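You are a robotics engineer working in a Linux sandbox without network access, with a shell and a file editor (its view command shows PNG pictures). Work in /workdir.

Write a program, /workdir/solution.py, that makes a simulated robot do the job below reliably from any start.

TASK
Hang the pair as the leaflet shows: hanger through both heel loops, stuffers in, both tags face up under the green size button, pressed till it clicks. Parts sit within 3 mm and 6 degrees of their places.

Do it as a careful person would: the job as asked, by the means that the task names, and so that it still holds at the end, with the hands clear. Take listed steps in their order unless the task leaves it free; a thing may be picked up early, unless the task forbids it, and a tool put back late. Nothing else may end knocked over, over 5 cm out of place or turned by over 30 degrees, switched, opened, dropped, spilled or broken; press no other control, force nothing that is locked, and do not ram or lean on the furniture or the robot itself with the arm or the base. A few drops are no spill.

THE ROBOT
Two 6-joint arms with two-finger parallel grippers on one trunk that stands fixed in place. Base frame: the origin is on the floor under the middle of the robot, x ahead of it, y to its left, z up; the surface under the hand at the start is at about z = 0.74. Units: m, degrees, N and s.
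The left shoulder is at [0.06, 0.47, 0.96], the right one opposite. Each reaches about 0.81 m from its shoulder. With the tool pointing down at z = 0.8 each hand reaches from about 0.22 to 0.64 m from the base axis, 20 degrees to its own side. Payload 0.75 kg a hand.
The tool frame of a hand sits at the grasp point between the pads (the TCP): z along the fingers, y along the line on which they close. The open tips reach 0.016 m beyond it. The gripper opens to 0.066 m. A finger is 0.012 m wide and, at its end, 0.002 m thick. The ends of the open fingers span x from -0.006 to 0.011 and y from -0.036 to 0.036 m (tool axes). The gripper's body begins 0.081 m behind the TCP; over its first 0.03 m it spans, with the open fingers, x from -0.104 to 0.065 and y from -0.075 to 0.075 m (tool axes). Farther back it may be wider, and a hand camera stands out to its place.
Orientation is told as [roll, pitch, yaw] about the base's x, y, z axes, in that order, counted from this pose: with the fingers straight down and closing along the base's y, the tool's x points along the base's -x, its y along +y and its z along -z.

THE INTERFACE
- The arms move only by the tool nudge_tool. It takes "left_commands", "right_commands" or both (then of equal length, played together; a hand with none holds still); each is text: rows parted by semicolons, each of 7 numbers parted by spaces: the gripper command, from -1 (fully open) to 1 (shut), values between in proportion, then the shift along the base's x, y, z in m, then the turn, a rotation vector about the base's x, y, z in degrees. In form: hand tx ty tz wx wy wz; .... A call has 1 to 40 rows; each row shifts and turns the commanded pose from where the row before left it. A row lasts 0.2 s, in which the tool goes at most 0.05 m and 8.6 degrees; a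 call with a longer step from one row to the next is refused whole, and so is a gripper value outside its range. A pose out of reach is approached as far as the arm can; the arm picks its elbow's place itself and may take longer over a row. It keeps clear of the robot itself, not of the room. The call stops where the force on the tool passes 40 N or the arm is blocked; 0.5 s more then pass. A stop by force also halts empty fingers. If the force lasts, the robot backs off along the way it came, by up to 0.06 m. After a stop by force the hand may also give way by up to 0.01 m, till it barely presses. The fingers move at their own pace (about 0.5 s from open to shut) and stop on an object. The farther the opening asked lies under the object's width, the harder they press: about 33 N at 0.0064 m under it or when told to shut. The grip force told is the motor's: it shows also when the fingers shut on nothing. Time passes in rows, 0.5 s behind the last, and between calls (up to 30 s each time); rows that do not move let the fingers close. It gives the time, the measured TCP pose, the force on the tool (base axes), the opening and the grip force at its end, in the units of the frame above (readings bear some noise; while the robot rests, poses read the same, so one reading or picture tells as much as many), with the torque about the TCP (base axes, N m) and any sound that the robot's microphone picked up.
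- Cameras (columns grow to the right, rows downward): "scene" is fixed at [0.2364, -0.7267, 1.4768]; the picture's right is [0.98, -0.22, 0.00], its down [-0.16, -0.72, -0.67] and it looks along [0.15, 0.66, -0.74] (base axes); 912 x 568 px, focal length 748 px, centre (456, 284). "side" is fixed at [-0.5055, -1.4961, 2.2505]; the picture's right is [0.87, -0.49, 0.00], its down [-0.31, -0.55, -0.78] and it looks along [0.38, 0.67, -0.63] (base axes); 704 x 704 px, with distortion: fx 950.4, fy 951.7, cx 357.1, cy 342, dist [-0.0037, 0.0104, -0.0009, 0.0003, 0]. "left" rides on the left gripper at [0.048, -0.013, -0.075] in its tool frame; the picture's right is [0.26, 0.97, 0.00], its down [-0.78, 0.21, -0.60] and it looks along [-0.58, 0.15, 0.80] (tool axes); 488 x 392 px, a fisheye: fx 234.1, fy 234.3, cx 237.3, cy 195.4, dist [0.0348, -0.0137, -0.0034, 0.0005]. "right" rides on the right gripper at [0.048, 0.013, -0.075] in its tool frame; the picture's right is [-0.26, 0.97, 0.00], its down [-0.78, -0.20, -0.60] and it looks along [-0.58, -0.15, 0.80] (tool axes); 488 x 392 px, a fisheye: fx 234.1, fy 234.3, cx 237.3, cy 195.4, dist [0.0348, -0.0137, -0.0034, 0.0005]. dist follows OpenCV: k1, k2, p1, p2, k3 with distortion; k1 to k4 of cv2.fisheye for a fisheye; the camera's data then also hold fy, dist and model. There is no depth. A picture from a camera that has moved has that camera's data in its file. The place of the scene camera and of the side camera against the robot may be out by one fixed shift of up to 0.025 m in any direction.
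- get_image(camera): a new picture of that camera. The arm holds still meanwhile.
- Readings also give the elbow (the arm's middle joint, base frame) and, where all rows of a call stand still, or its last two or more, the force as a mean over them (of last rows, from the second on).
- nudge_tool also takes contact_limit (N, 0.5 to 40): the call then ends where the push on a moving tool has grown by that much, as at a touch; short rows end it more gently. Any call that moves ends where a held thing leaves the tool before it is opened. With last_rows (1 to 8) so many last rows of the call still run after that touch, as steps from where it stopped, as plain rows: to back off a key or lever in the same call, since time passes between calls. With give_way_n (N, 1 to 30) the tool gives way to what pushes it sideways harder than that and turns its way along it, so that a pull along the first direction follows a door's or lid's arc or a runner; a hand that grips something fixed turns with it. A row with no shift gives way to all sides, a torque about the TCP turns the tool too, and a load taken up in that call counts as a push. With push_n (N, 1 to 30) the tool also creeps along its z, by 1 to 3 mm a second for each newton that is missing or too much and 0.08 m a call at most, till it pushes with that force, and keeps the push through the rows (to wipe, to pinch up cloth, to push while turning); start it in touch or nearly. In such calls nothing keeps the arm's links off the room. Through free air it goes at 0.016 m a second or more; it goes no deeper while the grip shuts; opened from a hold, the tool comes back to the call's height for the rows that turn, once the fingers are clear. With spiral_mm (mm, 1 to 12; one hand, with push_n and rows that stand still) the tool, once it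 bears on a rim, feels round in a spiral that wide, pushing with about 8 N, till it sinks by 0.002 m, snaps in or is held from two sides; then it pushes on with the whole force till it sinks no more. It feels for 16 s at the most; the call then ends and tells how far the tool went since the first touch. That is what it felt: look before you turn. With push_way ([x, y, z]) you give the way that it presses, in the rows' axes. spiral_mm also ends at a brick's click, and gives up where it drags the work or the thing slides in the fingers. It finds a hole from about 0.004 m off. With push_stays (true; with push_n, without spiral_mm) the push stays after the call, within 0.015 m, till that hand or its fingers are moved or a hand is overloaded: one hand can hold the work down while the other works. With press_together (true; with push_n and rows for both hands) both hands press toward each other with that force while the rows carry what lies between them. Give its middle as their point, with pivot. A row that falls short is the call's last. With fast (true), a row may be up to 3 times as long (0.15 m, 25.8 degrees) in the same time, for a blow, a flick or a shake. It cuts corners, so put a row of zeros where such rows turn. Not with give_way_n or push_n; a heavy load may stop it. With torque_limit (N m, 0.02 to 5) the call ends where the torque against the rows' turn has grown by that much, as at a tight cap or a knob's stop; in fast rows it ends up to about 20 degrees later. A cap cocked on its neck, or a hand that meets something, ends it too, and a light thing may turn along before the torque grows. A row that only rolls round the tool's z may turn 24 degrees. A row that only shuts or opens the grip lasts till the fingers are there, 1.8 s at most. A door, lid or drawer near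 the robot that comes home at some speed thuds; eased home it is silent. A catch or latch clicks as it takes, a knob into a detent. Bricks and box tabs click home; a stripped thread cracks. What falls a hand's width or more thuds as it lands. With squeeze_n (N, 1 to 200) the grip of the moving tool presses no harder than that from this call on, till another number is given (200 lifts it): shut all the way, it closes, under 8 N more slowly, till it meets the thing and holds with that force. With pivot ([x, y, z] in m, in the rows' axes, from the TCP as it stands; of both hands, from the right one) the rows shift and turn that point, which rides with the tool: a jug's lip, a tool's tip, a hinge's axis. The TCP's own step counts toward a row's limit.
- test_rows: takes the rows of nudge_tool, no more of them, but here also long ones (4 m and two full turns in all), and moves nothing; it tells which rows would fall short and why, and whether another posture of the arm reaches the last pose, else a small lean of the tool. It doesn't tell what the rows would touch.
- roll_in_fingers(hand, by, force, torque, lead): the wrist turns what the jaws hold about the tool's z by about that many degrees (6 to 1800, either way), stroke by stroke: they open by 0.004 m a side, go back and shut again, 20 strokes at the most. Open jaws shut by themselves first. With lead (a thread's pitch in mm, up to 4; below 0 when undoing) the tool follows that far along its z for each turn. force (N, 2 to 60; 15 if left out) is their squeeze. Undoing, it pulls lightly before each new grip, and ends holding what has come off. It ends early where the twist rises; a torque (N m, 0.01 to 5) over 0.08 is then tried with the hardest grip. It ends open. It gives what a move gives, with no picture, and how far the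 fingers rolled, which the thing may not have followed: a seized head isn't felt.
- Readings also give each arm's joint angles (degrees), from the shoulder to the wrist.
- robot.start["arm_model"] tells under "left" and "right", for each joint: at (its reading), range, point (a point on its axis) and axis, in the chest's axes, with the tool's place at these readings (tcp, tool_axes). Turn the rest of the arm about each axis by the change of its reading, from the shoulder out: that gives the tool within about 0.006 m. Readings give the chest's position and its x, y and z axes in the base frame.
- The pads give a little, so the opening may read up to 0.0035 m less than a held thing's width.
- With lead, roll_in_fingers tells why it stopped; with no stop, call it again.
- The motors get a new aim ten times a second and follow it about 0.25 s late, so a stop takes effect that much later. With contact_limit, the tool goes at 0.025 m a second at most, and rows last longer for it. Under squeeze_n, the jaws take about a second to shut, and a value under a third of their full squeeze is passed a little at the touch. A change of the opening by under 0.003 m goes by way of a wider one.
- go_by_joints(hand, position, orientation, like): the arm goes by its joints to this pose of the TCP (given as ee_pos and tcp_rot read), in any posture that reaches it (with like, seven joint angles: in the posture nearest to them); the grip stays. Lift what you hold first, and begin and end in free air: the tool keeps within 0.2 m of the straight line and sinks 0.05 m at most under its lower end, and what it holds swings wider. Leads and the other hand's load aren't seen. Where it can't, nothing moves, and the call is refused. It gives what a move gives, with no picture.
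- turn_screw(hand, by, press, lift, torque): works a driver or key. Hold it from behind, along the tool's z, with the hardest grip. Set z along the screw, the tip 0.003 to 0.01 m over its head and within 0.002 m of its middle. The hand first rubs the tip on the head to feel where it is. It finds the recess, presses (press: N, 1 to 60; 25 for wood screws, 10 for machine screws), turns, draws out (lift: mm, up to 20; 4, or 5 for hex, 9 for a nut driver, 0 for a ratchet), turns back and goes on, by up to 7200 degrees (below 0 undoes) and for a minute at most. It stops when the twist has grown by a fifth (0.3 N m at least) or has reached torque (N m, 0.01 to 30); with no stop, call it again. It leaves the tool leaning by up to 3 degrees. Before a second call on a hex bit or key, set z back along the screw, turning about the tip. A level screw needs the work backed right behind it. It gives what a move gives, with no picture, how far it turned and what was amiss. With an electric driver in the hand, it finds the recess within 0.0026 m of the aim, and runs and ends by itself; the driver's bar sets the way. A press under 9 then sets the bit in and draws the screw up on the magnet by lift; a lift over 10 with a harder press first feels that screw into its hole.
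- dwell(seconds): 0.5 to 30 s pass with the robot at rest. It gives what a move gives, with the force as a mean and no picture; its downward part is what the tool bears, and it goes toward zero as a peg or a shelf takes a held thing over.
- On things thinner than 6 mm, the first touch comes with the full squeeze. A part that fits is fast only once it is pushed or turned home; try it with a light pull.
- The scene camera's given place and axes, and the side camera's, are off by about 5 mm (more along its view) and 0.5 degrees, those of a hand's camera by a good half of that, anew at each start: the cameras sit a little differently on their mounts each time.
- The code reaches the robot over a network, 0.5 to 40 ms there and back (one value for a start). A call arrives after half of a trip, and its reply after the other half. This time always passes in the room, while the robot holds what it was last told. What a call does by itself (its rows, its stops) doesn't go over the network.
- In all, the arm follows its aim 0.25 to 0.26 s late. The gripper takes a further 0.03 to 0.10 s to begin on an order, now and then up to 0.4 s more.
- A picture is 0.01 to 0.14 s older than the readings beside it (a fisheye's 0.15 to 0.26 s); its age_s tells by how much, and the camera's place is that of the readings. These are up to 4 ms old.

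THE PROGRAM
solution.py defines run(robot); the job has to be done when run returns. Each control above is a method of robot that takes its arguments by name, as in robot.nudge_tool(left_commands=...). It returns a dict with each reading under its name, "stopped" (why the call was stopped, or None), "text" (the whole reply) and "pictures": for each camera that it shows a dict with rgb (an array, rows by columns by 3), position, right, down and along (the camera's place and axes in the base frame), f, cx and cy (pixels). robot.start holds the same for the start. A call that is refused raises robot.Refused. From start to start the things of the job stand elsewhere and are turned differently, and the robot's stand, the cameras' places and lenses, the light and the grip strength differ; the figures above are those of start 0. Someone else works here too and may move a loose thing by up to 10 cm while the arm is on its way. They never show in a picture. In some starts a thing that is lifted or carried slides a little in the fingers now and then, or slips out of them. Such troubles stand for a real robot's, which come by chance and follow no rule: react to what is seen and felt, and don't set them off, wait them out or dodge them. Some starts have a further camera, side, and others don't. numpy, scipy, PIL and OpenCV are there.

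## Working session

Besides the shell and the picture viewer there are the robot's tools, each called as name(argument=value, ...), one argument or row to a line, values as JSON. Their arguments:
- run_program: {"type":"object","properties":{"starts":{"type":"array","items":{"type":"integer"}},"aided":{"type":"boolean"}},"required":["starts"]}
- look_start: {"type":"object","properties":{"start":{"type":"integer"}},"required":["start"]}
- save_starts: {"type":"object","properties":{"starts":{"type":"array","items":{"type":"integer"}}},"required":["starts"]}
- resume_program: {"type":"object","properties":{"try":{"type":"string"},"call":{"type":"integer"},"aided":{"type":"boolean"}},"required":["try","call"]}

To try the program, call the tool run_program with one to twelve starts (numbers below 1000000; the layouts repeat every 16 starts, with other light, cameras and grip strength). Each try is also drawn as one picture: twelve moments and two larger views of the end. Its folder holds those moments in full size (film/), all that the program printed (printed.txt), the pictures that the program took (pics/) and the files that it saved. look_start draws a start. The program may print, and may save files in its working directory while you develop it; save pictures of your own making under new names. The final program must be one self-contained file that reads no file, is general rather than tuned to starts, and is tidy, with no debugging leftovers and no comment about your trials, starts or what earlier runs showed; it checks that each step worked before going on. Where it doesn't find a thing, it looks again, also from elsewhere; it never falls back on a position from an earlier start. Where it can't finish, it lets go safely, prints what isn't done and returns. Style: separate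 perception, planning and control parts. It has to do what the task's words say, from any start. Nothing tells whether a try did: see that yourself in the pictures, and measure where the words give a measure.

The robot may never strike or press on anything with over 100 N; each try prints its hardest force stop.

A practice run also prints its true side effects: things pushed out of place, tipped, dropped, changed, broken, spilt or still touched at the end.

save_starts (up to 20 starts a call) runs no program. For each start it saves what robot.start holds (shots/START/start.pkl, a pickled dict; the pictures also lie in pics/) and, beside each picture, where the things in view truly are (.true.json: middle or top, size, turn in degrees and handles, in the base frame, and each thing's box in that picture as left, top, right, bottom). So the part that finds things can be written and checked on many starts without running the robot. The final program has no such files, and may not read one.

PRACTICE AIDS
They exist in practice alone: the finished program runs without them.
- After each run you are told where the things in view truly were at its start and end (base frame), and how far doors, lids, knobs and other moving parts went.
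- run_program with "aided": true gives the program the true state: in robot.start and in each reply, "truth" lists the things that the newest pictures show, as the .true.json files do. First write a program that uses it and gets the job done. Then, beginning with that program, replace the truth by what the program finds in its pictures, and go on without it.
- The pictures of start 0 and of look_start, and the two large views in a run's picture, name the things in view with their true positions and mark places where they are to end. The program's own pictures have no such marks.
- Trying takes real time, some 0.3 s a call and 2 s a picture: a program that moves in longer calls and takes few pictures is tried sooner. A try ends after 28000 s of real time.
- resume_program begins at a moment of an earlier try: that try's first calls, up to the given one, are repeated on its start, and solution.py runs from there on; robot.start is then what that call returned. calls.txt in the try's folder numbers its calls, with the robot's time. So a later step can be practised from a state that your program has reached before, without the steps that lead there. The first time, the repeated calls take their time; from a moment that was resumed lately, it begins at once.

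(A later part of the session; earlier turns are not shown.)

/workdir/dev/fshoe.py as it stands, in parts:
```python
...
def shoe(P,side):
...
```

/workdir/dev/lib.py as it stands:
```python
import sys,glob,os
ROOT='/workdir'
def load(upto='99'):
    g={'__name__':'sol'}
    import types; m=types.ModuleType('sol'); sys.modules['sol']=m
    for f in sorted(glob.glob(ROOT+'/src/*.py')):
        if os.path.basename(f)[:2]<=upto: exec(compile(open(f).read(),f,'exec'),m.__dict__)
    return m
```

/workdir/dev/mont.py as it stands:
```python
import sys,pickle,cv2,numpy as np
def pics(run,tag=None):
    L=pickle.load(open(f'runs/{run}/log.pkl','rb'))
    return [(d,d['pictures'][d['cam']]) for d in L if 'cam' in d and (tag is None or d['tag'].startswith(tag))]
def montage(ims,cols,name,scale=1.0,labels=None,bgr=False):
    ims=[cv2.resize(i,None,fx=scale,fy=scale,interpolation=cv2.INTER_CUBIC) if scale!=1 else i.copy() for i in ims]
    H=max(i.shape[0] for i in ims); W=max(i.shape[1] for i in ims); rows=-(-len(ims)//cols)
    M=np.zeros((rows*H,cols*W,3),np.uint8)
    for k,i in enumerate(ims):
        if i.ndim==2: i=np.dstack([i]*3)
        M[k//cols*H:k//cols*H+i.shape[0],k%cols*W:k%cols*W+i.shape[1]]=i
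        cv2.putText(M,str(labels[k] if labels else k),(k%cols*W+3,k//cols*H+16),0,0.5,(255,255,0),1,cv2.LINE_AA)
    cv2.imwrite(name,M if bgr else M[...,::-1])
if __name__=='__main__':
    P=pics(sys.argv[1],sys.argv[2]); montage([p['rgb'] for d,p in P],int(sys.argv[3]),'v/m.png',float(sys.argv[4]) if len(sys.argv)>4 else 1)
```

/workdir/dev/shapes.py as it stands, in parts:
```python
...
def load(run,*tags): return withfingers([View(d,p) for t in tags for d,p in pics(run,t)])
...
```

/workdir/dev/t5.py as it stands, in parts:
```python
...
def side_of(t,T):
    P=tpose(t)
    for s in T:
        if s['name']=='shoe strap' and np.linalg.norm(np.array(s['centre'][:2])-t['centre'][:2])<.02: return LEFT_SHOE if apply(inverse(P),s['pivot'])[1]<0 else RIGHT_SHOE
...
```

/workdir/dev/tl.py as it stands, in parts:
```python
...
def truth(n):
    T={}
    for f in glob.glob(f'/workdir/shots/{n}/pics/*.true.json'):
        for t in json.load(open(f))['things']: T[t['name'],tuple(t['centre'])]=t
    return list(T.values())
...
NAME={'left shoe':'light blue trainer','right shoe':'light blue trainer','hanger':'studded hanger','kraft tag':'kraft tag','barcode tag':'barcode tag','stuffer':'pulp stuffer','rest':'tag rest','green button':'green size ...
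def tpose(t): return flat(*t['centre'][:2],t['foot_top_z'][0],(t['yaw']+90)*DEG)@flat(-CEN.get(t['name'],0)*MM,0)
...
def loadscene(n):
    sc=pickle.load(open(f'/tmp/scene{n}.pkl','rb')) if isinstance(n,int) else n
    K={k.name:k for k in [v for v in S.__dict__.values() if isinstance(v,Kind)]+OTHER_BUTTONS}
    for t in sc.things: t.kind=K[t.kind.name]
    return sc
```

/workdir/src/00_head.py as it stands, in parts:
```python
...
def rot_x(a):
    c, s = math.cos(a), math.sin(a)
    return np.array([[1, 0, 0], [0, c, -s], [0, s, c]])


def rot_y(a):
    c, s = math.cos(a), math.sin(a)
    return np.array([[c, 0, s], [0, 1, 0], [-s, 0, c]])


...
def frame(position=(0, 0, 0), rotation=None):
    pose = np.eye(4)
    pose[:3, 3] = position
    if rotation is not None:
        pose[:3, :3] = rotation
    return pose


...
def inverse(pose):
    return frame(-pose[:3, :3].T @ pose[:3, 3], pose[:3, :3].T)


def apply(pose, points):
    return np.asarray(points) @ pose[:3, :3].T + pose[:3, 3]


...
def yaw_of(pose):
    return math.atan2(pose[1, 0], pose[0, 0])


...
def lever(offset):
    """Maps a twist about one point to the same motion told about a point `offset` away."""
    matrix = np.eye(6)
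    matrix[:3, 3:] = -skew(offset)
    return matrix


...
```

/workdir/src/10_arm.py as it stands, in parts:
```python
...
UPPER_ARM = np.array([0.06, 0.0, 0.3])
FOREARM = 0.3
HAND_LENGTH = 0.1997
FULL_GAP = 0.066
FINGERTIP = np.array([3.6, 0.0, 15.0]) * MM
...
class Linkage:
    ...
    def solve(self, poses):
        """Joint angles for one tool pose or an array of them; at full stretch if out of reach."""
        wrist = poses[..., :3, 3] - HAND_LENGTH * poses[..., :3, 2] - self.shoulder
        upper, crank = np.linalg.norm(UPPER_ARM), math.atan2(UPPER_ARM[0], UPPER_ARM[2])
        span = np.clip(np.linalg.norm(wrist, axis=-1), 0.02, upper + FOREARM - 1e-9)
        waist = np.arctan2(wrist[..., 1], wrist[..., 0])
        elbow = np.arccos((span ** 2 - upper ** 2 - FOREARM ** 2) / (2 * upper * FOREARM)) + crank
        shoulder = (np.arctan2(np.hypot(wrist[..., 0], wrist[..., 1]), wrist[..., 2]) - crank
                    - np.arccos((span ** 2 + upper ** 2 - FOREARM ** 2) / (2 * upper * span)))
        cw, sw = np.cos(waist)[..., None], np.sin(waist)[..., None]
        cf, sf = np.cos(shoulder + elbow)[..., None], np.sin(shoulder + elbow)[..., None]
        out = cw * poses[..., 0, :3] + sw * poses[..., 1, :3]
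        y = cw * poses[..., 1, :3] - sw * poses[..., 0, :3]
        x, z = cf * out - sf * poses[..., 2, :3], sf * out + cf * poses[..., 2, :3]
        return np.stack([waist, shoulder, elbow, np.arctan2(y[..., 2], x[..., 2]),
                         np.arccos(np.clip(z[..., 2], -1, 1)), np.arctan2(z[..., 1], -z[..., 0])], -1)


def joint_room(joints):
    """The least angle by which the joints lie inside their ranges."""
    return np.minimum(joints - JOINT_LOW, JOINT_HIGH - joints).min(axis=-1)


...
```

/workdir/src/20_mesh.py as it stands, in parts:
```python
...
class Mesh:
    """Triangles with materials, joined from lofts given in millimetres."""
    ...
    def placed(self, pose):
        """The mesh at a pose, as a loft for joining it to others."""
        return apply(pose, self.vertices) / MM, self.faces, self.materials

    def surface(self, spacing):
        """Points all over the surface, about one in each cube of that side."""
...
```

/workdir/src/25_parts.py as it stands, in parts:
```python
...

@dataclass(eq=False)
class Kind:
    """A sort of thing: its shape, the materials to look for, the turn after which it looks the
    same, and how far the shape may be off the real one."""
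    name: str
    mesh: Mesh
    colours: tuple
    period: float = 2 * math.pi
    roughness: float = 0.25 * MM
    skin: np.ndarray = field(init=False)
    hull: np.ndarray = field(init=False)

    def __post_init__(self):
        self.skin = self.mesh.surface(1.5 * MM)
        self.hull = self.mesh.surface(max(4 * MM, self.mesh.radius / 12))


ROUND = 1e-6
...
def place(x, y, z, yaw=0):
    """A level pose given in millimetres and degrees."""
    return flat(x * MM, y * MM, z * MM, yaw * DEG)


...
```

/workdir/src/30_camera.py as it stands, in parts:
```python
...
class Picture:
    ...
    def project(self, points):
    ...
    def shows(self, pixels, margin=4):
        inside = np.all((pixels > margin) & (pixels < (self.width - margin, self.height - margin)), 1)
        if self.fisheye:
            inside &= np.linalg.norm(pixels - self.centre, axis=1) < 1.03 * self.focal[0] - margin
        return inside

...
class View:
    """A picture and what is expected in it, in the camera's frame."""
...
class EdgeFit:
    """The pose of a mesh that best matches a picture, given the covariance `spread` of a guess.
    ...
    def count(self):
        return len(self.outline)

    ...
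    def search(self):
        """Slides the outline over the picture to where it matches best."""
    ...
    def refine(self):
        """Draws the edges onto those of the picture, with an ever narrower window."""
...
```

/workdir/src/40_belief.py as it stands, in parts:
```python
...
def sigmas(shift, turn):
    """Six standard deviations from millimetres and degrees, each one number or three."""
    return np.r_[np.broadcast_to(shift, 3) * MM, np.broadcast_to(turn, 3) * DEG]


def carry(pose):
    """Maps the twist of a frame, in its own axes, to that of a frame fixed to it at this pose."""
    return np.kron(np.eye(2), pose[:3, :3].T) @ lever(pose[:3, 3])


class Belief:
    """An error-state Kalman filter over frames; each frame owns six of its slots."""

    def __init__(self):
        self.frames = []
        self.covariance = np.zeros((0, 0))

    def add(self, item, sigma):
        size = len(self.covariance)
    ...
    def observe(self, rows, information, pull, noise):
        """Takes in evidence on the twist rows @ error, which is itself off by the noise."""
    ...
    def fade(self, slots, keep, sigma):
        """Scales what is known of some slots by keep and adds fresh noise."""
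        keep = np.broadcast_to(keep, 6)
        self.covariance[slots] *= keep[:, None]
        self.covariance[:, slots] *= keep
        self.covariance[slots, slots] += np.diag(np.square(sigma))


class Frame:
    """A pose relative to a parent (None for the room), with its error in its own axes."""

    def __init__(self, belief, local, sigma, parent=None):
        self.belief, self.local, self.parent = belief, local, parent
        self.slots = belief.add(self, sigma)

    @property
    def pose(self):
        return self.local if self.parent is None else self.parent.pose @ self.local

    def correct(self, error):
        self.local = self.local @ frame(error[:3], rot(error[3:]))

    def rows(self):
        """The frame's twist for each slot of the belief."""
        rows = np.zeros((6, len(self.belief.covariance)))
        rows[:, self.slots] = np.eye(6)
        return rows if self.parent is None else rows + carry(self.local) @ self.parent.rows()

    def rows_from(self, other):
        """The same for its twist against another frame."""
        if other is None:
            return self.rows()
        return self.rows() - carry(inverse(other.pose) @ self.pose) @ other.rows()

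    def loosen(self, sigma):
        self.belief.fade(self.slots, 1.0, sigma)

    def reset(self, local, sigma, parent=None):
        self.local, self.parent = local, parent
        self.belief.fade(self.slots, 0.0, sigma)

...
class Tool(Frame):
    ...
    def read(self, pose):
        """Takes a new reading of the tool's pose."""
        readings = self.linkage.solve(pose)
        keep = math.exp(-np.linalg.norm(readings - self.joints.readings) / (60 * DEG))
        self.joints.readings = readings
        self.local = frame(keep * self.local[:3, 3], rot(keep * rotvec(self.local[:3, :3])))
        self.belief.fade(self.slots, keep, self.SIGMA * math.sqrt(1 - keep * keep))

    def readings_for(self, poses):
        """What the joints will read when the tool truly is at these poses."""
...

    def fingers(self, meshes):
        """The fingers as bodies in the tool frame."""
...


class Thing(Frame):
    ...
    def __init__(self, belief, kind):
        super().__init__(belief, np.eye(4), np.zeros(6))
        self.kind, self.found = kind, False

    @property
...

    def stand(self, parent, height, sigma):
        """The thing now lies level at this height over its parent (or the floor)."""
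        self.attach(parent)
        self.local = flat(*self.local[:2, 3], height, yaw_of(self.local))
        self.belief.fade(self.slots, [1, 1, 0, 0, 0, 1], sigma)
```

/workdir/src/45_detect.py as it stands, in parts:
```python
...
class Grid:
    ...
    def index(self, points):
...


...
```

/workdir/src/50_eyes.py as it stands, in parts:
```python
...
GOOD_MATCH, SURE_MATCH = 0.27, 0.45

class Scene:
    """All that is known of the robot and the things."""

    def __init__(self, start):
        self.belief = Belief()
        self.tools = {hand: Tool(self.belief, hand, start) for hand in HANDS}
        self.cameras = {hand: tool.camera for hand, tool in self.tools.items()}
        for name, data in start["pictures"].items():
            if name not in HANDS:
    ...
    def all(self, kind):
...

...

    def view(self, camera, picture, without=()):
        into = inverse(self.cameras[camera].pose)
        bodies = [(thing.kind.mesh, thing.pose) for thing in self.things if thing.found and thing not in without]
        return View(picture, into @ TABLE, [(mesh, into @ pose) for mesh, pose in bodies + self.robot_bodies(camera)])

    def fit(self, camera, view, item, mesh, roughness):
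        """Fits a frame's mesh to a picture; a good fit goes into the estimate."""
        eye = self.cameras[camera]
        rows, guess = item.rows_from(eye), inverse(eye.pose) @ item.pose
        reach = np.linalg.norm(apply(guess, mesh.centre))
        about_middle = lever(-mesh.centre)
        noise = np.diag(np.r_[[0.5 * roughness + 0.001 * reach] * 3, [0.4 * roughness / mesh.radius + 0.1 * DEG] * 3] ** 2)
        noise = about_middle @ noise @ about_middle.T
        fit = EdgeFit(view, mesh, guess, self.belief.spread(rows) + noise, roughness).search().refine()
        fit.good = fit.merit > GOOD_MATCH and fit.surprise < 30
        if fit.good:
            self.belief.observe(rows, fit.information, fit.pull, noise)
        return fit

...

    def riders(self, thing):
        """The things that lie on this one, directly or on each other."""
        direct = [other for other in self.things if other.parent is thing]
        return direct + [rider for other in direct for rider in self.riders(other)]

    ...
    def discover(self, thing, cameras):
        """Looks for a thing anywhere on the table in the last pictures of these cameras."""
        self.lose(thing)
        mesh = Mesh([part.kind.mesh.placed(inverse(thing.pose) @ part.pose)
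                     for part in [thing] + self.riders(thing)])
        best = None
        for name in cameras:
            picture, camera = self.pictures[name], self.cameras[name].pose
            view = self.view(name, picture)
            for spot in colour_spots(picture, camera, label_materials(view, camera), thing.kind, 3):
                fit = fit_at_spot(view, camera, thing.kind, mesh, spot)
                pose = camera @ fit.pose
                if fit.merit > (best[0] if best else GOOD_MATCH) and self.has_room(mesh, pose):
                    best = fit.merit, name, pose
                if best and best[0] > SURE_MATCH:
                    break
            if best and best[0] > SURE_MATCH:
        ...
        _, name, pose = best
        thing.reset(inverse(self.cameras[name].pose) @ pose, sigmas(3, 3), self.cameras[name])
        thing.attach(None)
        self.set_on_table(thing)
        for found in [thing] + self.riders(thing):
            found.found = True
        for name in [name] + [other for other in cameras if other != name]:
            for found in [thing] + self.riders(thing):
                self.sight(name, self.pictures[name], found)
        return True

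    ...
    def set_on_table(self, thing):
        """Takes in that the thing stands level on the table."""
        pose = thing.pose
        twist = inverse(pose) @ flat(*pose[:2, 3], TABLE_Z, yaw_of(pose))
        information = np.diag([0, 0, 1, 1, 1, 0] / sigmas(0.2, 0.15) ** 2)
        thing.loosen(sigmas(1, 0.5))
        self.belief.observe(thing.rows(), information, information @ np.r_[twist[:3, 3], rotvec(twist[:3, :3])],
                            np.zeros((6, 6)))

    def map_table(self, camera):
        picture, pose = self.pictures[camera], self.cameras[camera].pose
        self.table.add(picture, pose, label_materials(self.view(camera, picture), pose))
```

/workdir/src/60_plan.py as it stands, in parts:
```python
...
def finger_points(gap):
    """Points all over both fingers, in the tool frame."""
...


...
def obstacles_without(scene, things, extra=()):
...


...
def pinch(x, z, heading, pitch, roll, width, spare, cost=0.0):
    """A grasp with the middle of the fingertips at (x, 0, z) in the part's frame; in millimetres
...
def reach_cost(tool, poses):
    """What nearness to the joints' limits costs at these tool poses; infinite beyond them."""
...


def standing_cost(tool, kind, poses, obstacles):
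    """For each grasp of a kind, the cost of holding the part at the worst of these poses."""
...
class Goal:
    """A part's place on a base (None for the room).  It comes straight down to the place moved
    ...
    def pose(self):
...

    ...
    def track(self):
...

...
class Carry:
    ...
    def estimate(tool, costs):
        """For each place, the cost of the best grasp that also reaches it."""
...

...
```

View /workdir/start0/pics/000_scene.png

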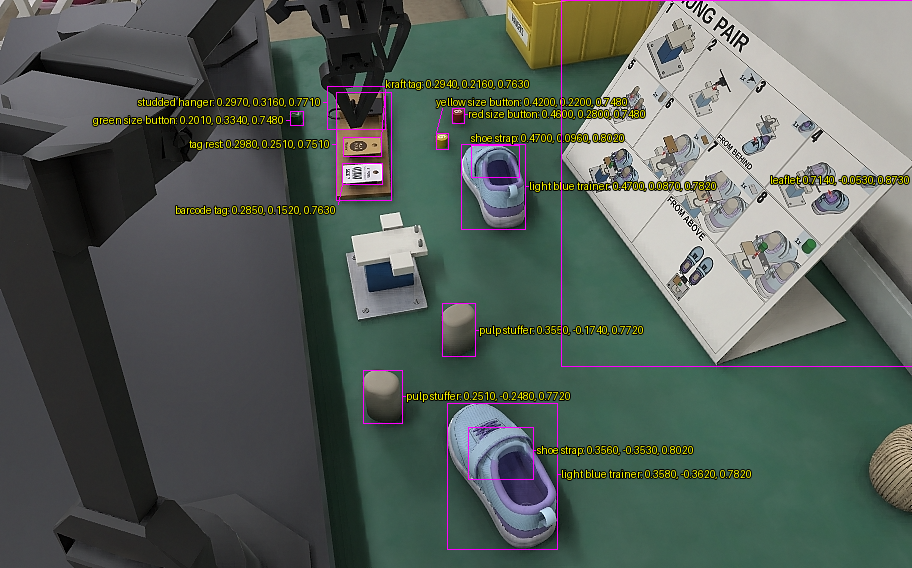

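```bash
cd /workdir; cat > dev/t8.py <<'EOF'
from tl import *
import t5
def prep(n):
    sc=loadscene(n); T=truth(n)
    sh=[t for t in sc.things if t.kind in SHOES]
    for s in sh:
        t=min([t for t in T if t['name']==NAME[s.name]],key=lambda t:np.linalg.norm(tpose(t)[:3,3]-s.pose[:3,3])); k=t5.side_of(t,T)
        if k is not None: s.kind=LEFT_SHOE if k.name=='left shoe' else RIGHT_SHOE; o=sh[sh[0] is s]; o.kind=RIGHT_SHOE if s.kind is LEFT_SHOE else LEFT_SHOE
    return sc
if __name__=='__main__':
  for n in map(int,sys.argv[1:]):
    sc=prep(n); J=sc.one(JIG); print(n,'jig',J.pose[:3,3]/MM)
    sc.one(HANGER).reset(place(0,0,70),sigmas(1,1),J)
    for kind,s in ((LEFT_SHOE,1),(RIGHT_SHOE,-1)):
        th=sc.one(kind); g=Goal(J,place(18,43*s,0),np.array([0,.028*s,0]))
        ob=obstacles_without(sc,[th]); gob=obstacles_without(sc,[t for t in sc.things if t.parent is None and t.kind not in (JIG,REST)])
        print('  ',kind.name,th.pose[:2,3]/MM,'%.0f'%(yaw_of(th.pose)/DEG))
        G=GRASPS[kind]; P=np.array([x.pose for x in G])
        for h,tool in sc.tools.items():
            r1=np.isfinite(reach_cost(tool,th.pose@P)); c1=np.isfinite(standing_cost(tool,kind,[th.pose],ob))
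            r2=np.all([np.isfinite(reach_cost(tool,p@P)) for p in g.track()],0); c2=np.isfinite(standing_cost(tool,kind,g.track(),gob))
            print('     ',h,'pick reach',r1.sum(),'clear',c1.sum(),'goal reach',r2.sum(),'clear',c2.sum(),'of',len(G), 'best goal cost %.1f'%(standing_cost(tool,kind,g.track(),gob)+[x.cost for x in G]).min())
        th.reset(g.local,sigmas(1,1),J)
EOF
cd dev; python t8.py 0 1 2 3 4 5 6 7 8 9 10 11 12 13 14 15
```

```text
0 jig [336.65 -55.11 740.01]
   left shoe [ 382.38 -447.21] 103
      left pick reach 0 clear 0 goal reach 283 clear 182 of 470 best goal cost 0.5
      right pick reach 470 clear 469 goal reach 269 clear 168 of 470 best goal cost 0.6
   right shoe [475.9   1. ] 92
      left pick reach 210 clear 202 goal reach 0 clear 0 of 470 best goal cost inf
      right pick reach 112 clear 25 goal reach 435 clear 337 of 470 best goal cost 0.3
1 jig [381.84 -54.28 739.98]
   left shoe [ 352.12 -475.21] -3
      left pick reach 0 clear 0 goal reach 208 clear 110 of 470 best goal cost 1.6
      right pick reach 233 clear 226 goal reach 198 clear 95 of 470 best goal cost 1.9
   right shoe [ 377.6  -185.01] -74
      left pick reach 0 clear 0 goal reach 0 clear 0 of 470 best goal cost inf
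      right pick reach 470 clear 414 goal reach 387 clear 291 of 470 best goal cost 0.3
2 jig [ 537.03 -102.94  739.97]
   left shoe [ 741.21 -413.94] -167
      left pick reach 0 clear 0 goal reach 0 clear 0 of 470 best goal cost inf
      right pick reach 115 clear 111 goal reach 29 clear 0 of 470 best goal cost inf
   right shoe [ 513.68 -318.25] 46
      left pick reach 0 clear 0 goal reach 0 clear 0 of 470 best goal cost inf
      right pick reach 368 clear 366 goal reach 204 clear 105 of 470 best goal cost 1.7
3 jig [ 382.01 -148.9   739.94]
   left shoe [ 367.45 -386.05] -130
      left pick reach 0 clear 0 goal reach 0 clear 0 of 470 best goal cost inf
      right pick reach 430 clear 423 goal reach 364 clear 264 of 470 best goal cost 0.0
   right shoe [ 429.91 -154.47] -80
      left pick reach 0 clear 0 goal reach 0 clear 0 of 470 best goal cost inf
      right pick reach 469 clear 40 goal reach 430 clear 343 of 470 best goal cost 0.3
4 jig [ 378.08 -143.43  740.  ]
   left shoe [ 355.23 -478.74] -105
      left pick reach 0 clear 0 goal reach 0 clear 0 of 470 best goal cost inf
      right pick reach 470 clear 470 goal reach 364 clear 260 of 470 best goal cost 0.0
   right shoe [422.05 -27.23] -29
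      left pick reach 159 clear 0 goal reach 0 clear 0 of 470 best goal cost inf
      right pick reach 286 clear 0 goal reach 430 clear 343 of 470 best goal cost 0.3
5 jig [487.25   6.69 739.98]
   left shoe [ 598.55 -295.23] 173
      left pick reach 0 clear 0 goal reach 147 clear 61 of 470 best goal cost 3.1
      right pick reach 323 clear 321 goal reach 0 clear 0 of 470 best goal cost inf
   right shoe [590.84   0.83] 29
      left pick reach 0 clear 0 goal reach 0 clear 0 of 470 best goal cost inf
      right pick reach 0 clear 0 goal reach 129 clear 50 of 470 best goal cost 3.5
6 jig [332.83 -96.18 740.03]
   left shoe [ 238.74 -396.61] -45
      left pick reach 0 clear 0 goal reach 177 clear 91 of 470 best goal cost 2.0
      right pick reach 434 clear 322 goal reach 359 clear 257 of 470 best goal cost 0.0
   right shoe [ 268.73 -271.43] 16
      left pick reach 0 clear 0 goal reach 0 clear 0 of 470 best goal cost inf
      right pick reach 319 clear 284 goal reach 453 clear 301 of 470 best goal cost 0.3
7 jig [384.54  52.15 740.  ]
   left shoe [ 422.29 -202.38] -8
      left pick reach 0 clear 0 goal reach 376 clear 279 of 470 best goal cost 0.0
      right pick reach 446 clear 446 goal reach 0 clear 0 of 470 best goal cost inf
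   right shoe [481.97  33.7 ] -63
      left pick reach 165 clear 66 goal reach 182 clear 82 of 470 best goal cost 2.6
      right pick reach 30 clear 27 goal reach 214 clear 114 of 470 best goal cost 1.6
8 jig [330.77 -46.48 739.97]
   left shoe [ 526.25 -499.17] 88
      left pick reach 0 clear 0 goal reach 309 clear 209 of 470 best goal cost 0.3
      right pick reach 470 clear 447 goal reach 258 clear 155 of 470 best goal cost 0.9
   right shoe [ 225.73 -118.59] -60
      left pick reach 147 clear 15 goal reach 0 clear 0 of 470 best goal cost inf
      right pick reach 470 clear 286 goal reach 429 clear 334 of 470 best goal cost 0.3
9 jig [431.3  -42.44 740.01]
   left shoe [ 539.87 -292.74] -34
      left pick reach 0 clear 0 goal reach 150 clear 66 of 470 best goal cost 2.8
      right pick reach 391 clear 380 goal reach 71 clear 8 of 470 best goal cost 6.9
   right shoe [ 508.76 -163.01] 76
      left pick reach 0 clear 0 goal reach 0 clear 0 of 470 best goal cost inf
      right pick reach 303 clear 299 goal reach 299 clear 201 of 470 best goal cost 0.5
10 jig [431.5  -45.81 739.98]
   left shoe [ 466.86 -477.94] 49
      left pick reach 0 clear 0 goal reach 133 clear 59 of 470 best goal cost 3.3
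      right pick reach 466 clear 464 goal reach 82 clear 16 of 470 best goal cost 6.4
   right shoe [ 488.19 -127.96] -67
      left pick reach 0 clear 0 goal reach 0 clear 0 of 470 best goal cost inf
      right pick reach 428 clear 259 goal reach 305 clear 196 of 470 best goal cost 0.5
11 jig [383.15 -97.48 740.01]
   left shoe [ 437.82 -321.29] -61
      left pick reach 0 clear 0 goal reach 81 clear 38 of 470 best goal cost 4.6
      right pick reach 470 clear 447 goal reach 283 clear 184 of 470 best goal cost 0.4
   right shoe [ 613.84 -185.01] 132
      left pick reach 0 clear 0 goal reach 0 clear 0 of 470 best goal cost inf
      right pick reach 102 clear 68 goal reach 411 clear 324 of 470 best goal cost 0.3
12 jig [ 427.9  -199.13  739.98]
   left shoe [ 376.76 -570.88] -1
      left pick reach 0 clear 0 goal reach 0 clear 0 of 470 best goal cost inf
      right pick reach 272 clear 272 goal reach 353 clear 253 of 470 best goal cost 0.0
   right shoe [ 328.73 -352.6 ] 19
      left pick reach 0 clear 0 goal reach 0 clear 0 of 470 best goal cost inf
      right pick reach 222 clear 214 goal reach 371 clear 311 of 470 best goal cost 0.3
13 jig [433.62 -97.37 739.97]
   left shoe [ 572.18 -158.21] 109
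      left pick reach 0 clear 0 goal reach 14 clear 2 of 470 best goal cost 9.7
      right pick reach 158 clear 66 goal reach 206 clear 103 of 470 best goal cost 1.6
   right shoe [ 316.98 -302.56] -2
      left pick reach 0 clear 0 goal reach 0 clear 0 of 470 best goal cost inf
      right pick reach 403 clear 403 goal reach 358 clear 258 of 470 best goal cost 0.3
14 jig [ 432.92 -146.02  740.02]
   left shoe [ 480.93 -540.26] 14
      left pick reach 0 clear 0 goal reach 0 clear 0 of 470 best goal cost inf
      right pick reach 393 clear 393 goal reach 281 clear 182 of 470 best goal cost 0.4
   right shoe [ 580.03 -400.86] 179
      left pick reach 0 clear 0 goal reach 0 clear 0 of 470 best goal cost inf
      right pick reach 272 clear 268 goal reach 378 clear 302 of 470 best goal cost 0.3
15 jig [469.1  -50.31 739.92]
   left shoe [ 381.2  -444.99] -19
      left pick reach 0 clear 0 goal reach 50 clear 15 of 470 best goal cost 6.6
      right pick reach 326 clear 326 goal reach 28 clear 0 of 470 best goal cost inf
   right shoe [ 541.03 -177.76] -78
      left pick reach 0 clear 0 goal reach 0 clear 0 of 470 best goal cost inf
      right pick reach 376 clear 355 goal reach 248 clear 148 of 470 best goal cost 1.0
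```

View /workdir/v/leaf_rect.png

```text
read_image /workdir/v/leaf_rect.png failed: ret.returncode=1, ret.stderr=b'convert: the picture is 4100x2665 pixels; each side may be at most 4096\n'
```

```bash
cd /workdir; cat > dev/t9.py <<'EOF'
from t8 import *
def clear(poses,gap,pts):
    # true min distance between hand points and obstacle points
    from scipy.spatial import cKDTree
    K=cKDTree(pts); hp=HAND.surface(4*MM); fp=finger_points(gap)
    return [(min(K.query(apply(p,hp),distance_upper_bound=.05)[0].min() for p in poses)/MM),(min(K.query(apply(p,fp),distance_upper_bound=.05)[0].min() for p in poses)/MM)]
for n,h,s in ((2,'right',1),(15,'right',1),(15,'left',1),(5,'left',1),(9,'right',1)):
    sc=prep(n); J=sc.one(JIG); tool=sc.tools[h]
    pts=np.vstack([apply(J.pose,JIG.skin),apply(J.pose@place(0,0,70),HANGER.skin)])
    g=Goal(J,place(18,43*s,0),np.array([0,.028*s,0])); print(n,h)
    for z in (48,56):
      for x in (40,48,56,64):
        out='  z%d x%d:'%(z,x)
        for r in (0,5,10,15,20):
            for p in range(0,-70,-2):
                ok=None
                for hd in (0,180):
                  for sg in (1,-1):
                    G=pinch(x,z,hd,p,r*sg,58,8); P=np.array([t@G.pose for t in g.track()])
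                    if G.pose[0,2]>=0 and joint_room(tool.readings_for(P)).min()>2*DEG: ok=P
                if ok is not None: break
            out+='  r%d p%d '%(r,p)+('[%.0f %.0f]'%tuple(clear(ok,.066,pts)) if ok is not None else '-')
        print(out)
EOF
cd dev; python t9.py; cd ..; python -c "
import cv2
a=cv2.imread('v/leaf_rect.png'); cv2.imwrite('v/leaf_small.png',cv2.resize(a,None,fx=.4,fy=.4,interpolation=cv2.INTER_AREA))"
```

```text
2 right
  z48 x40:  r0 p-46 [0 0]  r5 p-38 [3 0]  r10 p-32 [2 1]  r15 p-26 [6 1]  r20 p-22 [5 0]
  z48 x48:  r0 p-56 [0 0]  r5 p-42 [0 0]  r10 p-36 [0 0]  r15 p-30 [0 0]  r20 p-24 [3 1]
  z48 x56:  r0 p-68 -  r5 p-48 [0 0]  r10 p-38 [0 0]  r15 p-32 [1 1]  r20 p-28 [2 3]
  z48 x64:  r0 p-68 -  r5 p-68 -  r10 p-44 [0 0]  r15 p-36 [0 4]  r20 p-32 [1 5]
  z56 x40:  r0 p-44 [6 3]  r5 p-36 [9 5]  r10 p-30 [11 6]  r15 p-26 [12 6]  r20 p-22 [12 5]
  z56 x48:  r0 p-50 [0 0]  r5 p-40 [3 7]  r10 p-34 [3 8]  r15 p-28 [7 8]  r20 p-24 [9 6]
  z56 x56:  r0 p-68 -  r5 p-46 [0 3]  r10 p-38 [1 6]  r15 p-32 [1 7]  r20 p-26 [9 9]
  z56 x64:  r0 p-68 -  r5 p-52 [0 0]  r10 p-42 [0 5]  r15 p-36 [1 7]  r20 p-30 [9 11]
15 right
  z48 x40:  r0 p-68 -  r5 p-38 [3 0]  r10 p-28 [6 3]  r15 p-22 [10 3]  r20 p-16 [12 4]
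  z48 x48:  r0 p-68 -  r5 p-44 [0 0]  r10 p-32 [0 2]  r15 p-24 [6 5]  r20 p-18 [11 7]
  z48 x56:  r0 p-68 -  r5 p-68 -  r10 p-36 [1 1]  r15 p-28 [3 5]  r20 p-22 [10 9]
  z48 x64:  r0 p-68 -  r5 p-68 -  r10 p-42 [0 0]  r15 p-32 [4 8]  r20 p-24 [11 14]
  z56 x40:  r0 p-52 [0 0]  r5 p-36 [9 5]  r10 p-28 [13 8]  r15 p-20 [20 11]  r20 p-16 [20 11]
  z56 x48:  r0 p-68 -  r5 p-40 [3 7]  r10 p-30 [7 12]  r15 p-24 [13 12]  r20 p-18 [19 12]
  z56 x56:  r0 p-68 -  r5 p-48 [0 1]  r10 p-34 [1 10]  r15 p-26 [12 14]  r20 p-20 [19 16]
  z56 x64:  r0 p-68 -  r5 p-68 -  r10 p-40 [0 7]  r15 p-30 [10 14]  r20 p-24 [18 17]
15 left
  z48 x40:  r0 p-42 [2 0]  r5 p-32 [15 8]  r10 p-24 [27 15]  r15 p-18 [38 21]  r20 p-12 [46 25]
  z48 x48:  r0 p-68 -  r5 p-36 [8 11]  r10 p-26 [24 21]  r15 p-20 [35 26]  r20 p-14 [43 31]
  z48 x56:  r0 p-68 -  r5 p-40 [1 10]  r10 p-30 [18 23]  r15 p-24 [28 30]  r20 p-18 [38 36]
  z48 x64:  r0 p-68 -  r5 p-48 [0 3]  r10 p-34 [11 22]  r15 p-26 [25 33]  r20 p-20 [35 39]
  z56 x40:  r0 p-40 [10 6]  r5 p-30 [22 15]  r10 p-24 [34 20]  r15 p-16 [48 25]  r20 p-12 [inf 28]
  z56 x48:  r0 p-46 [0 4]  r5 p-34 [15 18]  r10 p-26 [30 25]  r15 p-20 [42 30]  r20 p-14 [inf 34]
  z56 x56:  r0 p-68 -  r5 p-38 [9 19]  r10 p-30 [24 29]  r15 p-22 [39 36]  r20 p-16 [48 41]
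  z56 x64:  r0 p-68 -  r5 p-42 [5 17]  r10 p-32 [23 31]  r15 p-26 [33 37]  r20 p-20 [42 43]
5 left
  z48 x40:  r0 p-22 [20 14]  r5 p-16 [33 19]  r10 p-12 [44 23]  r15 p-8 [inf 26]  r20 p-4 [inf 28]
  z48 x48:  r0 p-24 [17 19]  r5 p-18 [31 25]  r10 p-14 [42 29]  r15 p-10 [48 32]  r20 p-6 [inf 35]
  z48 x56:  r0 p-26 [15 21]  r5 p-22 [27 28]  r10 p-16 [41 35]  r15 p-12 [45 39]  r20 p-10 [46 41]
  z48 x64:  r0 p-30 [14 21]  r5 p-24 [27 30]  r10 p-20 [34 37]  r15 p-14 [41 44]  r20 p-12 [42 47]
  z56 x40:  r0 p-22 [28 18]  r5 p-16 [41 23]  r10 p-12 [inf 26]  r15 p-8 [inf 28]  r20 p-4 [inf 31]
  z56 x48:  r0 p-24 [25 23]  r5 p-18 [39 29]  r10 p-14 [49 32]  r15 p-10 [inf 35]  r20 p-6 [inf 38]
  z56 x56:  r0 p-26 [22 28]  r5 p-20 [37 34]  r10 p-16 [48 38]  r15 p-12 [inf 42]  r20 p-8 [inf 44]
  z56 x64:  r0 p-28 [22 30]  r5 p-24 [33 37]  r10 p-18 [45 44]  r15 p-14 [49 48]  r20 p-10 [inf inf]
9 right
  z48 x40:  r0 p-36 [8 3]  r5 p-26 [12 8]  r10 p-18 [18 11]  r15 p-12 [23 13]  r20 p-8 [25 12]
  z48 x48:  r0 p-42 [0 3]  r5 p-30 [4 9]  r10 p-22 [12 12]  r15 p-14 [23 15]  r20 p-10 [26 16]
  z48 x56:  r0 p-48 [0 1]  r5 p-34 [2 8]  r10 p-24 [12 14]  r15 p-18 [20 17]  r20 p-12 [24 20]
  z48 x64:  r0 p-68 -  r5 p-36 [3 10]  r10 p-28 [12 15]  r15 p-20 [19 21]  r20 p-14 [21 25]
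  z56 x40:  r0 p-36 [13 9]  r5 p-26 [19 13]  r10 p-18 [26 16]  r15 p-12 [31 18]  r20 p-6 [36 20]
  z56 x48:  r0 p-38 [8 12]  r5 p-28 [14 17]  r10 p-20 [24 21]  r15 p-14 [30 22]  r20 p-8 [36 23]
  z56 x56:  r0 p-44 [2 10]  r5 p-32 [8 17]  r10 p-24 [19 21]  r15 p-16 [30 24]  r20 p-12 [32 25]
  z56 x64:  r0 p-52 [0 3]  r5 p-36 [6 16]  r10 p-26 [20 23]  r15 p-20 [26 26]  r20 p-14 [29 29]
```

View /workdir/v/leaf_small.png

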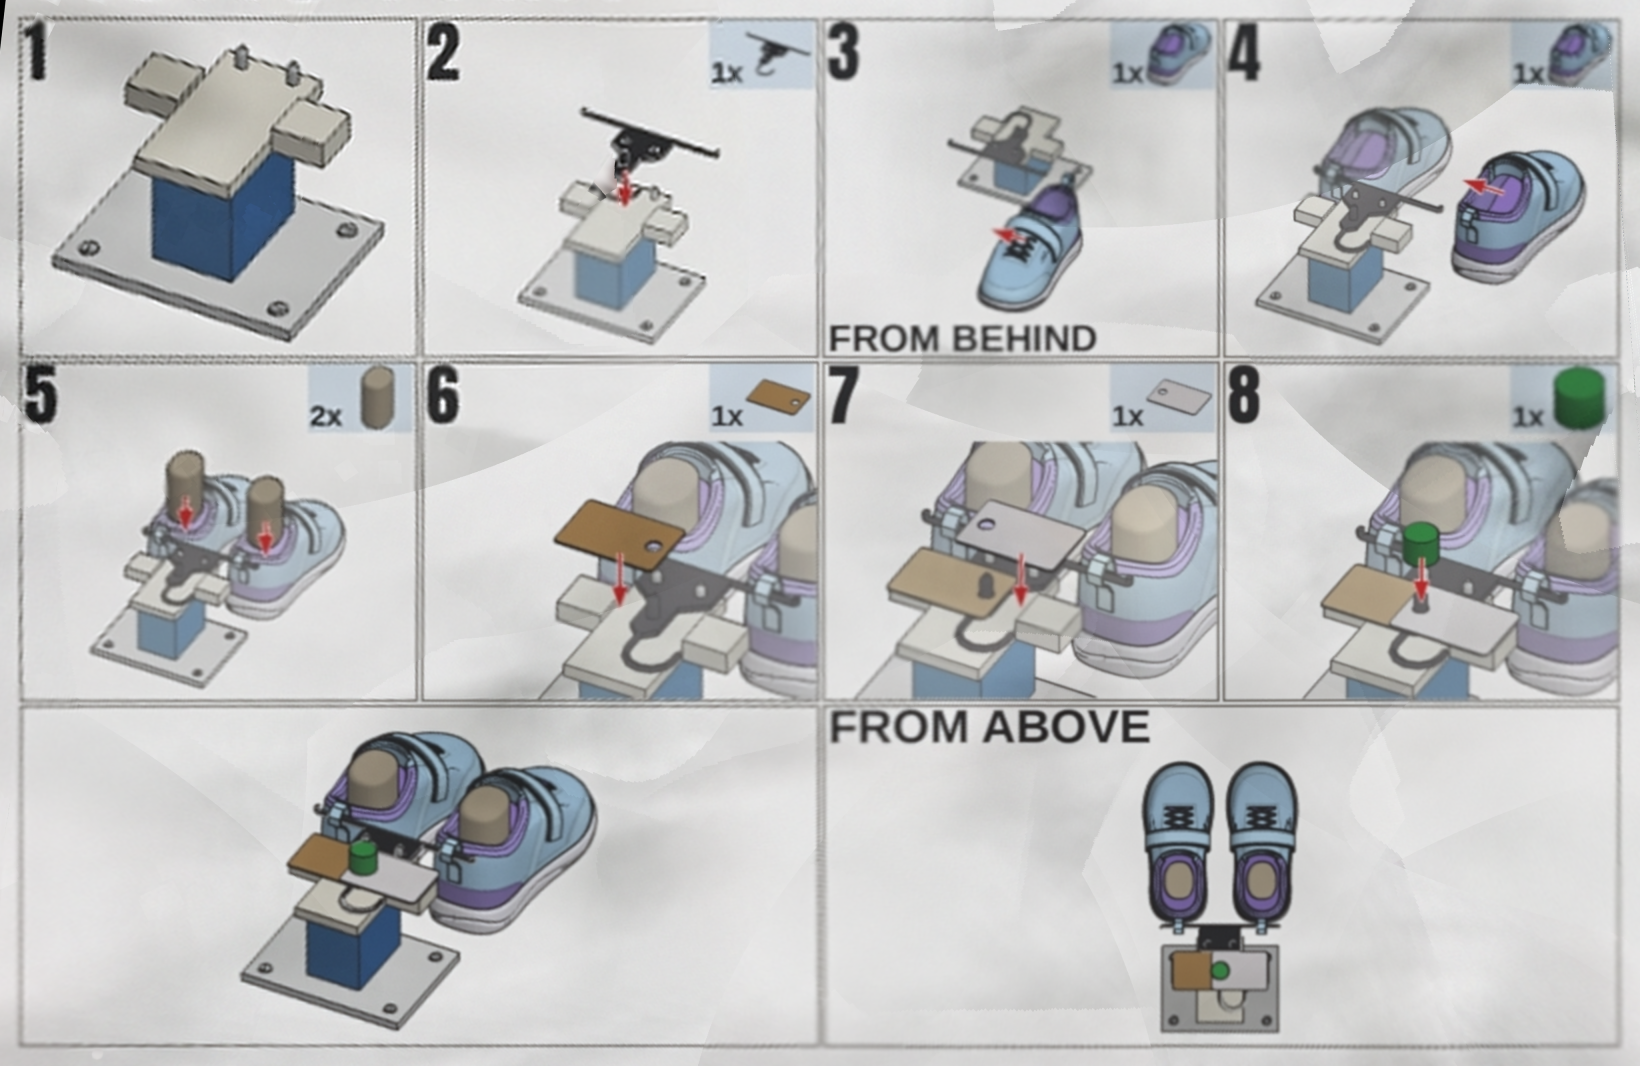

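```bash
cd /workdir; python - <<'EOF'
import re
def sub(f,a,b,n=1):
    s=open(f).read(); assert s.count(a)>=1,(f,a); open(f,'w').write(s.replace(a,b) if n==0 else s.replace(a,b,n))
sub('src/10_arm.py','FOREARM = 0.3\n','FOREARM = 0.3\nLONGEST_SPAN = 0.6045\n')
sub('src/10_arm.py','0.02, upper + FOREARM - 1e-9)','0.02, LONGEST_SPAN)')
sub('src/10_arm.py','at full stretch if out of reach','stretched toward it if out of reach')
sub('src/40_belief.py','''    def loosen(self, sigma):
        self.belief.fade(self.slots, 1.0, sigma)
''','''    def loosen(self, spread):
        self.belief.covariance[self.slots, self.slots] += spread
''')
sub('src/40_belief.py','''class Belief:''','''def spread_about(pivot, sigma):
    """The covariance of a frame's twist, from deviations about a pivot pose given in that frame."""
    matrix = carry(inverse(pivot))
    return matrix @ np.diag(np.square(sigma)) @ matrix.T


class Belief:''')
sub('src/40_belief.py','''        self.kind, self.found = kind, False
''','''        self.kind, self.found, self.leftness = kind, False, 0.0
''')
sub('src/40_belief.py','''    def stand(self, parent, height, sigma):''','''    @property
    def middle(self):
        return apply(self.pose, self.kind.mesh.centre)

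    def leeway(self):
        """The covariance of what may happen to it between two looks: a slide or a push."""
        if self.held:
            return spread_about(inverse(self.local) @ frame(FINGERTIP), sigmas((3, 0.8, 3), (2, 5, 2)))
        return spread_about(frame(self.kind.mesh.centre), sigmas((5, 5, 0.5), (0.8, 0.8, 6)))

    def stand(self, parent, height, sigma):''')
sub('src/45_detect.py','''    about_middle = lever(-mesh.centre)
    spread = about_middle @ np.diag(sigma ** 2) @ about_middle.T + 1e-12 * np.eye(6)
''','''    spread = spread_about(frame(mesh.centre), sigma) + 1e-12 * np.eye(6)
''')
s=open('src/50_eyes.py').read()
a=s.index('    def fit(self, camera, view'); b=s.index('    def riders(self')
s=s[:a]+'''    def match(self, camera, view, item, mesh, roughness, leeway=0.0):
        """Fits a frame's mesh to a picture, starting from the estimate."""
        eye = self.cameras[camera]
        rows, guess = item.rows_from(eye), inverse(eye.pose) @ item.pose
        reach = np.linalg.norm(apply(guess, mesh.centre))
        noise = spread_about(frame(mesh.centre), np.repeat([0.5 * roughness + 0.001 * reach,
                                                            0.4 * roughness / mesh.radius + 0.1 * DEG], 3))
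        fit = EdgeFit(view, mesh, guess, self.belief.spread(rows) + noise + leeway, roughness).search().refine()
        return Sighting(fit, rows, noise)

    def accept(self, sighting):
        if sighting.good:
            self.belief.observe(sighting.rows, sighting.fit.information, sighting.fit.pull, sighting.noise)
        return sighting

    def sight(self, camera, thing, may_have_moved=False):
        """Corrects the estimate by what a camera's last picture shows of a thing."""
        view, kind = self.view(camera, [thing]), thing.kind
        steady = self.match(camera, view, thing, kind.mesh, kind.roughness)
        if may_have_moved and not steady.hidden:
            moved = self.match(camera, view, thing, kind.mesh, kind.roughness, thing.leeway())
            gain = moved.fit.merit - steady.fit.merit
            if moved.good and (gain > 0.04 or gain > -0.01 and steady.fit.surprise > 16):
                thing.loosen(thing.leeway())
                return self.accept(moved)
        return self.accept(steady)

    def sight_fingers(self, hand):
        """Finds where the camera sits on its hand from the outline of the open fingers."""
        tool = self.tools[hand]
        mesh = Mesh([mesh.placed(pose) for mesh, pose in tool.fingers(FINGERS)])
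        backdrop = frame((0, 0, 0.3), rot_x(math.pi) @ rot_y(0.3))
        view = View(self.pictures[hand], backdrop, [])
        tool.finger_fits += self.accept(self.match(hand, view, tool, mesh, 0.15 * MM)).good

    def take_in(self, camera, picture, watched=()):
        """Corrects the estimate by a new picture.  Returns the sighting of each thing tried;
        the watched things are those that may have moved."""
        self.pictures[camera] = picture
        if camera in HANDS:
            tool = self.tools[camera]
            tool.read(picture.told_pose @ inverse(tool.told_mount))
            if tool.finger_fits < 5 and not self.load_of(tool) and tool.gap > 0.015:
                self.sight_fingers(camera)
        into = inverse(self.cameras[camera].pose)

        def size(thing):
            """How large the thing looks; zero if it is out of the picture."""
            middle = apply(into, thing.middle)
            angle = thing.kind.mesh.radius / np.linalg.norm(middle)
            return angle * (middle[2] > 0 and picture.shows(picture.project(middle[None]), -angle * picture.focal[0])[0])

        least = 0.06 if camera in HANDS else 0.0
        things = [thing for thing in self.things if thing.found and (thing in watched or size(thing) > least)]
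        things.sort(key=lambda thing: (not thing.held, thing in watched, -size(thing)))
        return {thing: self.sight(camera, thing, thing in watched) for thing in things}

    def weigh_side(self, camera, shoe):
        """Adds what a picture tells of whether a shoe is the left one, and names both shoes anew."""
        view = self.view(camera, [shoe])
        left, right = (self.match(camera, view, shoe, kind.mesh, kind.roughness, 0.1 * shoe.leeway()).fit
                       for kind in SHOES)
        if max(left.merit, right.merit) > GOOD_MATCH:
            shoe.leftness += (left.score - right.score) * min(left.count, right.count)
        shoes = sorted(self.all(LEFT_SHOE) + self.all(RIGHT_SHOE), key=lambda thing: -thing.leftness)
        for thing, kind in zip(shoes, SHOES):
            thing.kind = kind

    def load_of(self, tool):
        return next((thing for thing in self.things if thing.parent is tool), None)

'''+s[b:]
s=s.replace('''    def view(self, camera, picture, without=()):
        into = inverse(self.cameras[camera].pose)
''','''    def view(self, camera, without=()):
        picture, into = self.pictures[camera], inverse(self.cameras[camera].pose)
''').replace('view = self.view(name, picture)','view = self.view(name)').replace('self.sight(name, self.pictures[name], found)','self.sight(name, found)').replace('self.view(camera, picture), pose))','self.view(camera), pose))').replace('thing.loosen(sigmas(1, 0.5))','thing.loosen(np.diag(sigmas(1, 0.5) ** 2))')
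s=s.replace('''class Scene:''','''@dataclass
class Sighting:
    """A fit, with how it bears on the belief and the noise that comes on top of it."""
    fit: EdgeFit
    rows: np.ndarray
    noise: np.ndarray

    @property
    def good(self):
        return self.fit.merit > GOOD_MATCH and self.fit.surprise < 30

    @property
    def hidden(self):
        return self.fit.count < EdgeFit.FEWEST


class Scene:''')
open('src/50_eyes.py','w').write(s)
EOF
python - <<'EOF'
import pickle
d=pickle.load(open('/workdir/shots/0/start.pkl','rb'))
print({k:v for k,v in d['pictures']['left'].items() if k!='rgb'})
L=pickle.load(open('/workdir/runs/005_start0/log.pkl','rb'))
print(L[3]['text'] if L[3].get('text') else L[2]['text']); print(L[2]['text'])
EOF
```

```text
{'position': array([0.2862, 0.1052, 1.0597]), 'right': array([-0.2544,  0.967 ,  0.013 ]), 'down': array([0.7795, 0.1971, 0.5946]), 'along': array([ 0.5724,  0.1613, -0.8039]), 'f': 234.1, 'cx': 237.3, 'cy': 195.4, 'fy': 234.3, 'dist': array([ 0.0348, -0.0137, -0.0034,  0.0005]), 'model': 'fisheye', 'age_s': 0.253}
taken
clock: 6.4
left_ee_pos: [0.3214, 0.3093, 0.8233]
left_tcp_rot: [-5.4, 16.3, -29.7]
left_contact_force: [2.1, -1.3, 6.3]
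left_moment: [0.17, 0.25, -0.06]
left_finger_gap: 0.0661
left_gripper_force: 0.0
left_joint angles: [28.3, 18.3, 0.0, 116.7, 5.7, 61.6, -4.1]
left_elbow: [0.19, 0.4002, 1.2255]
right_ee_pos: [0.3016, -0.5003, 1.0523]
right_tcp_rot: [1.1, 0.8, 0.0]
right_contact_force: [10.1, 0.6, 4.9]
right_moment: [-0.03, 0.34, -0.01]
right_finger_gap: 0.0659
right_gripper_force: 0.1
right_joint angles: [-8.0, -21.2, 0.0, 112.9, 1.0, 89.3, -8.1]
right_elbow: [0.0098, -0.4611, 1.2634]
left joints allow a turn about the tool's z of: [170.0, -180.0]
chest position: [-0.0, -0.0002, 0.9601]
chest axes: [[1.0, 0.0, 0.0], [0.0, 1.0, 0.0], [0.0, 0.0, 1.0]]
```

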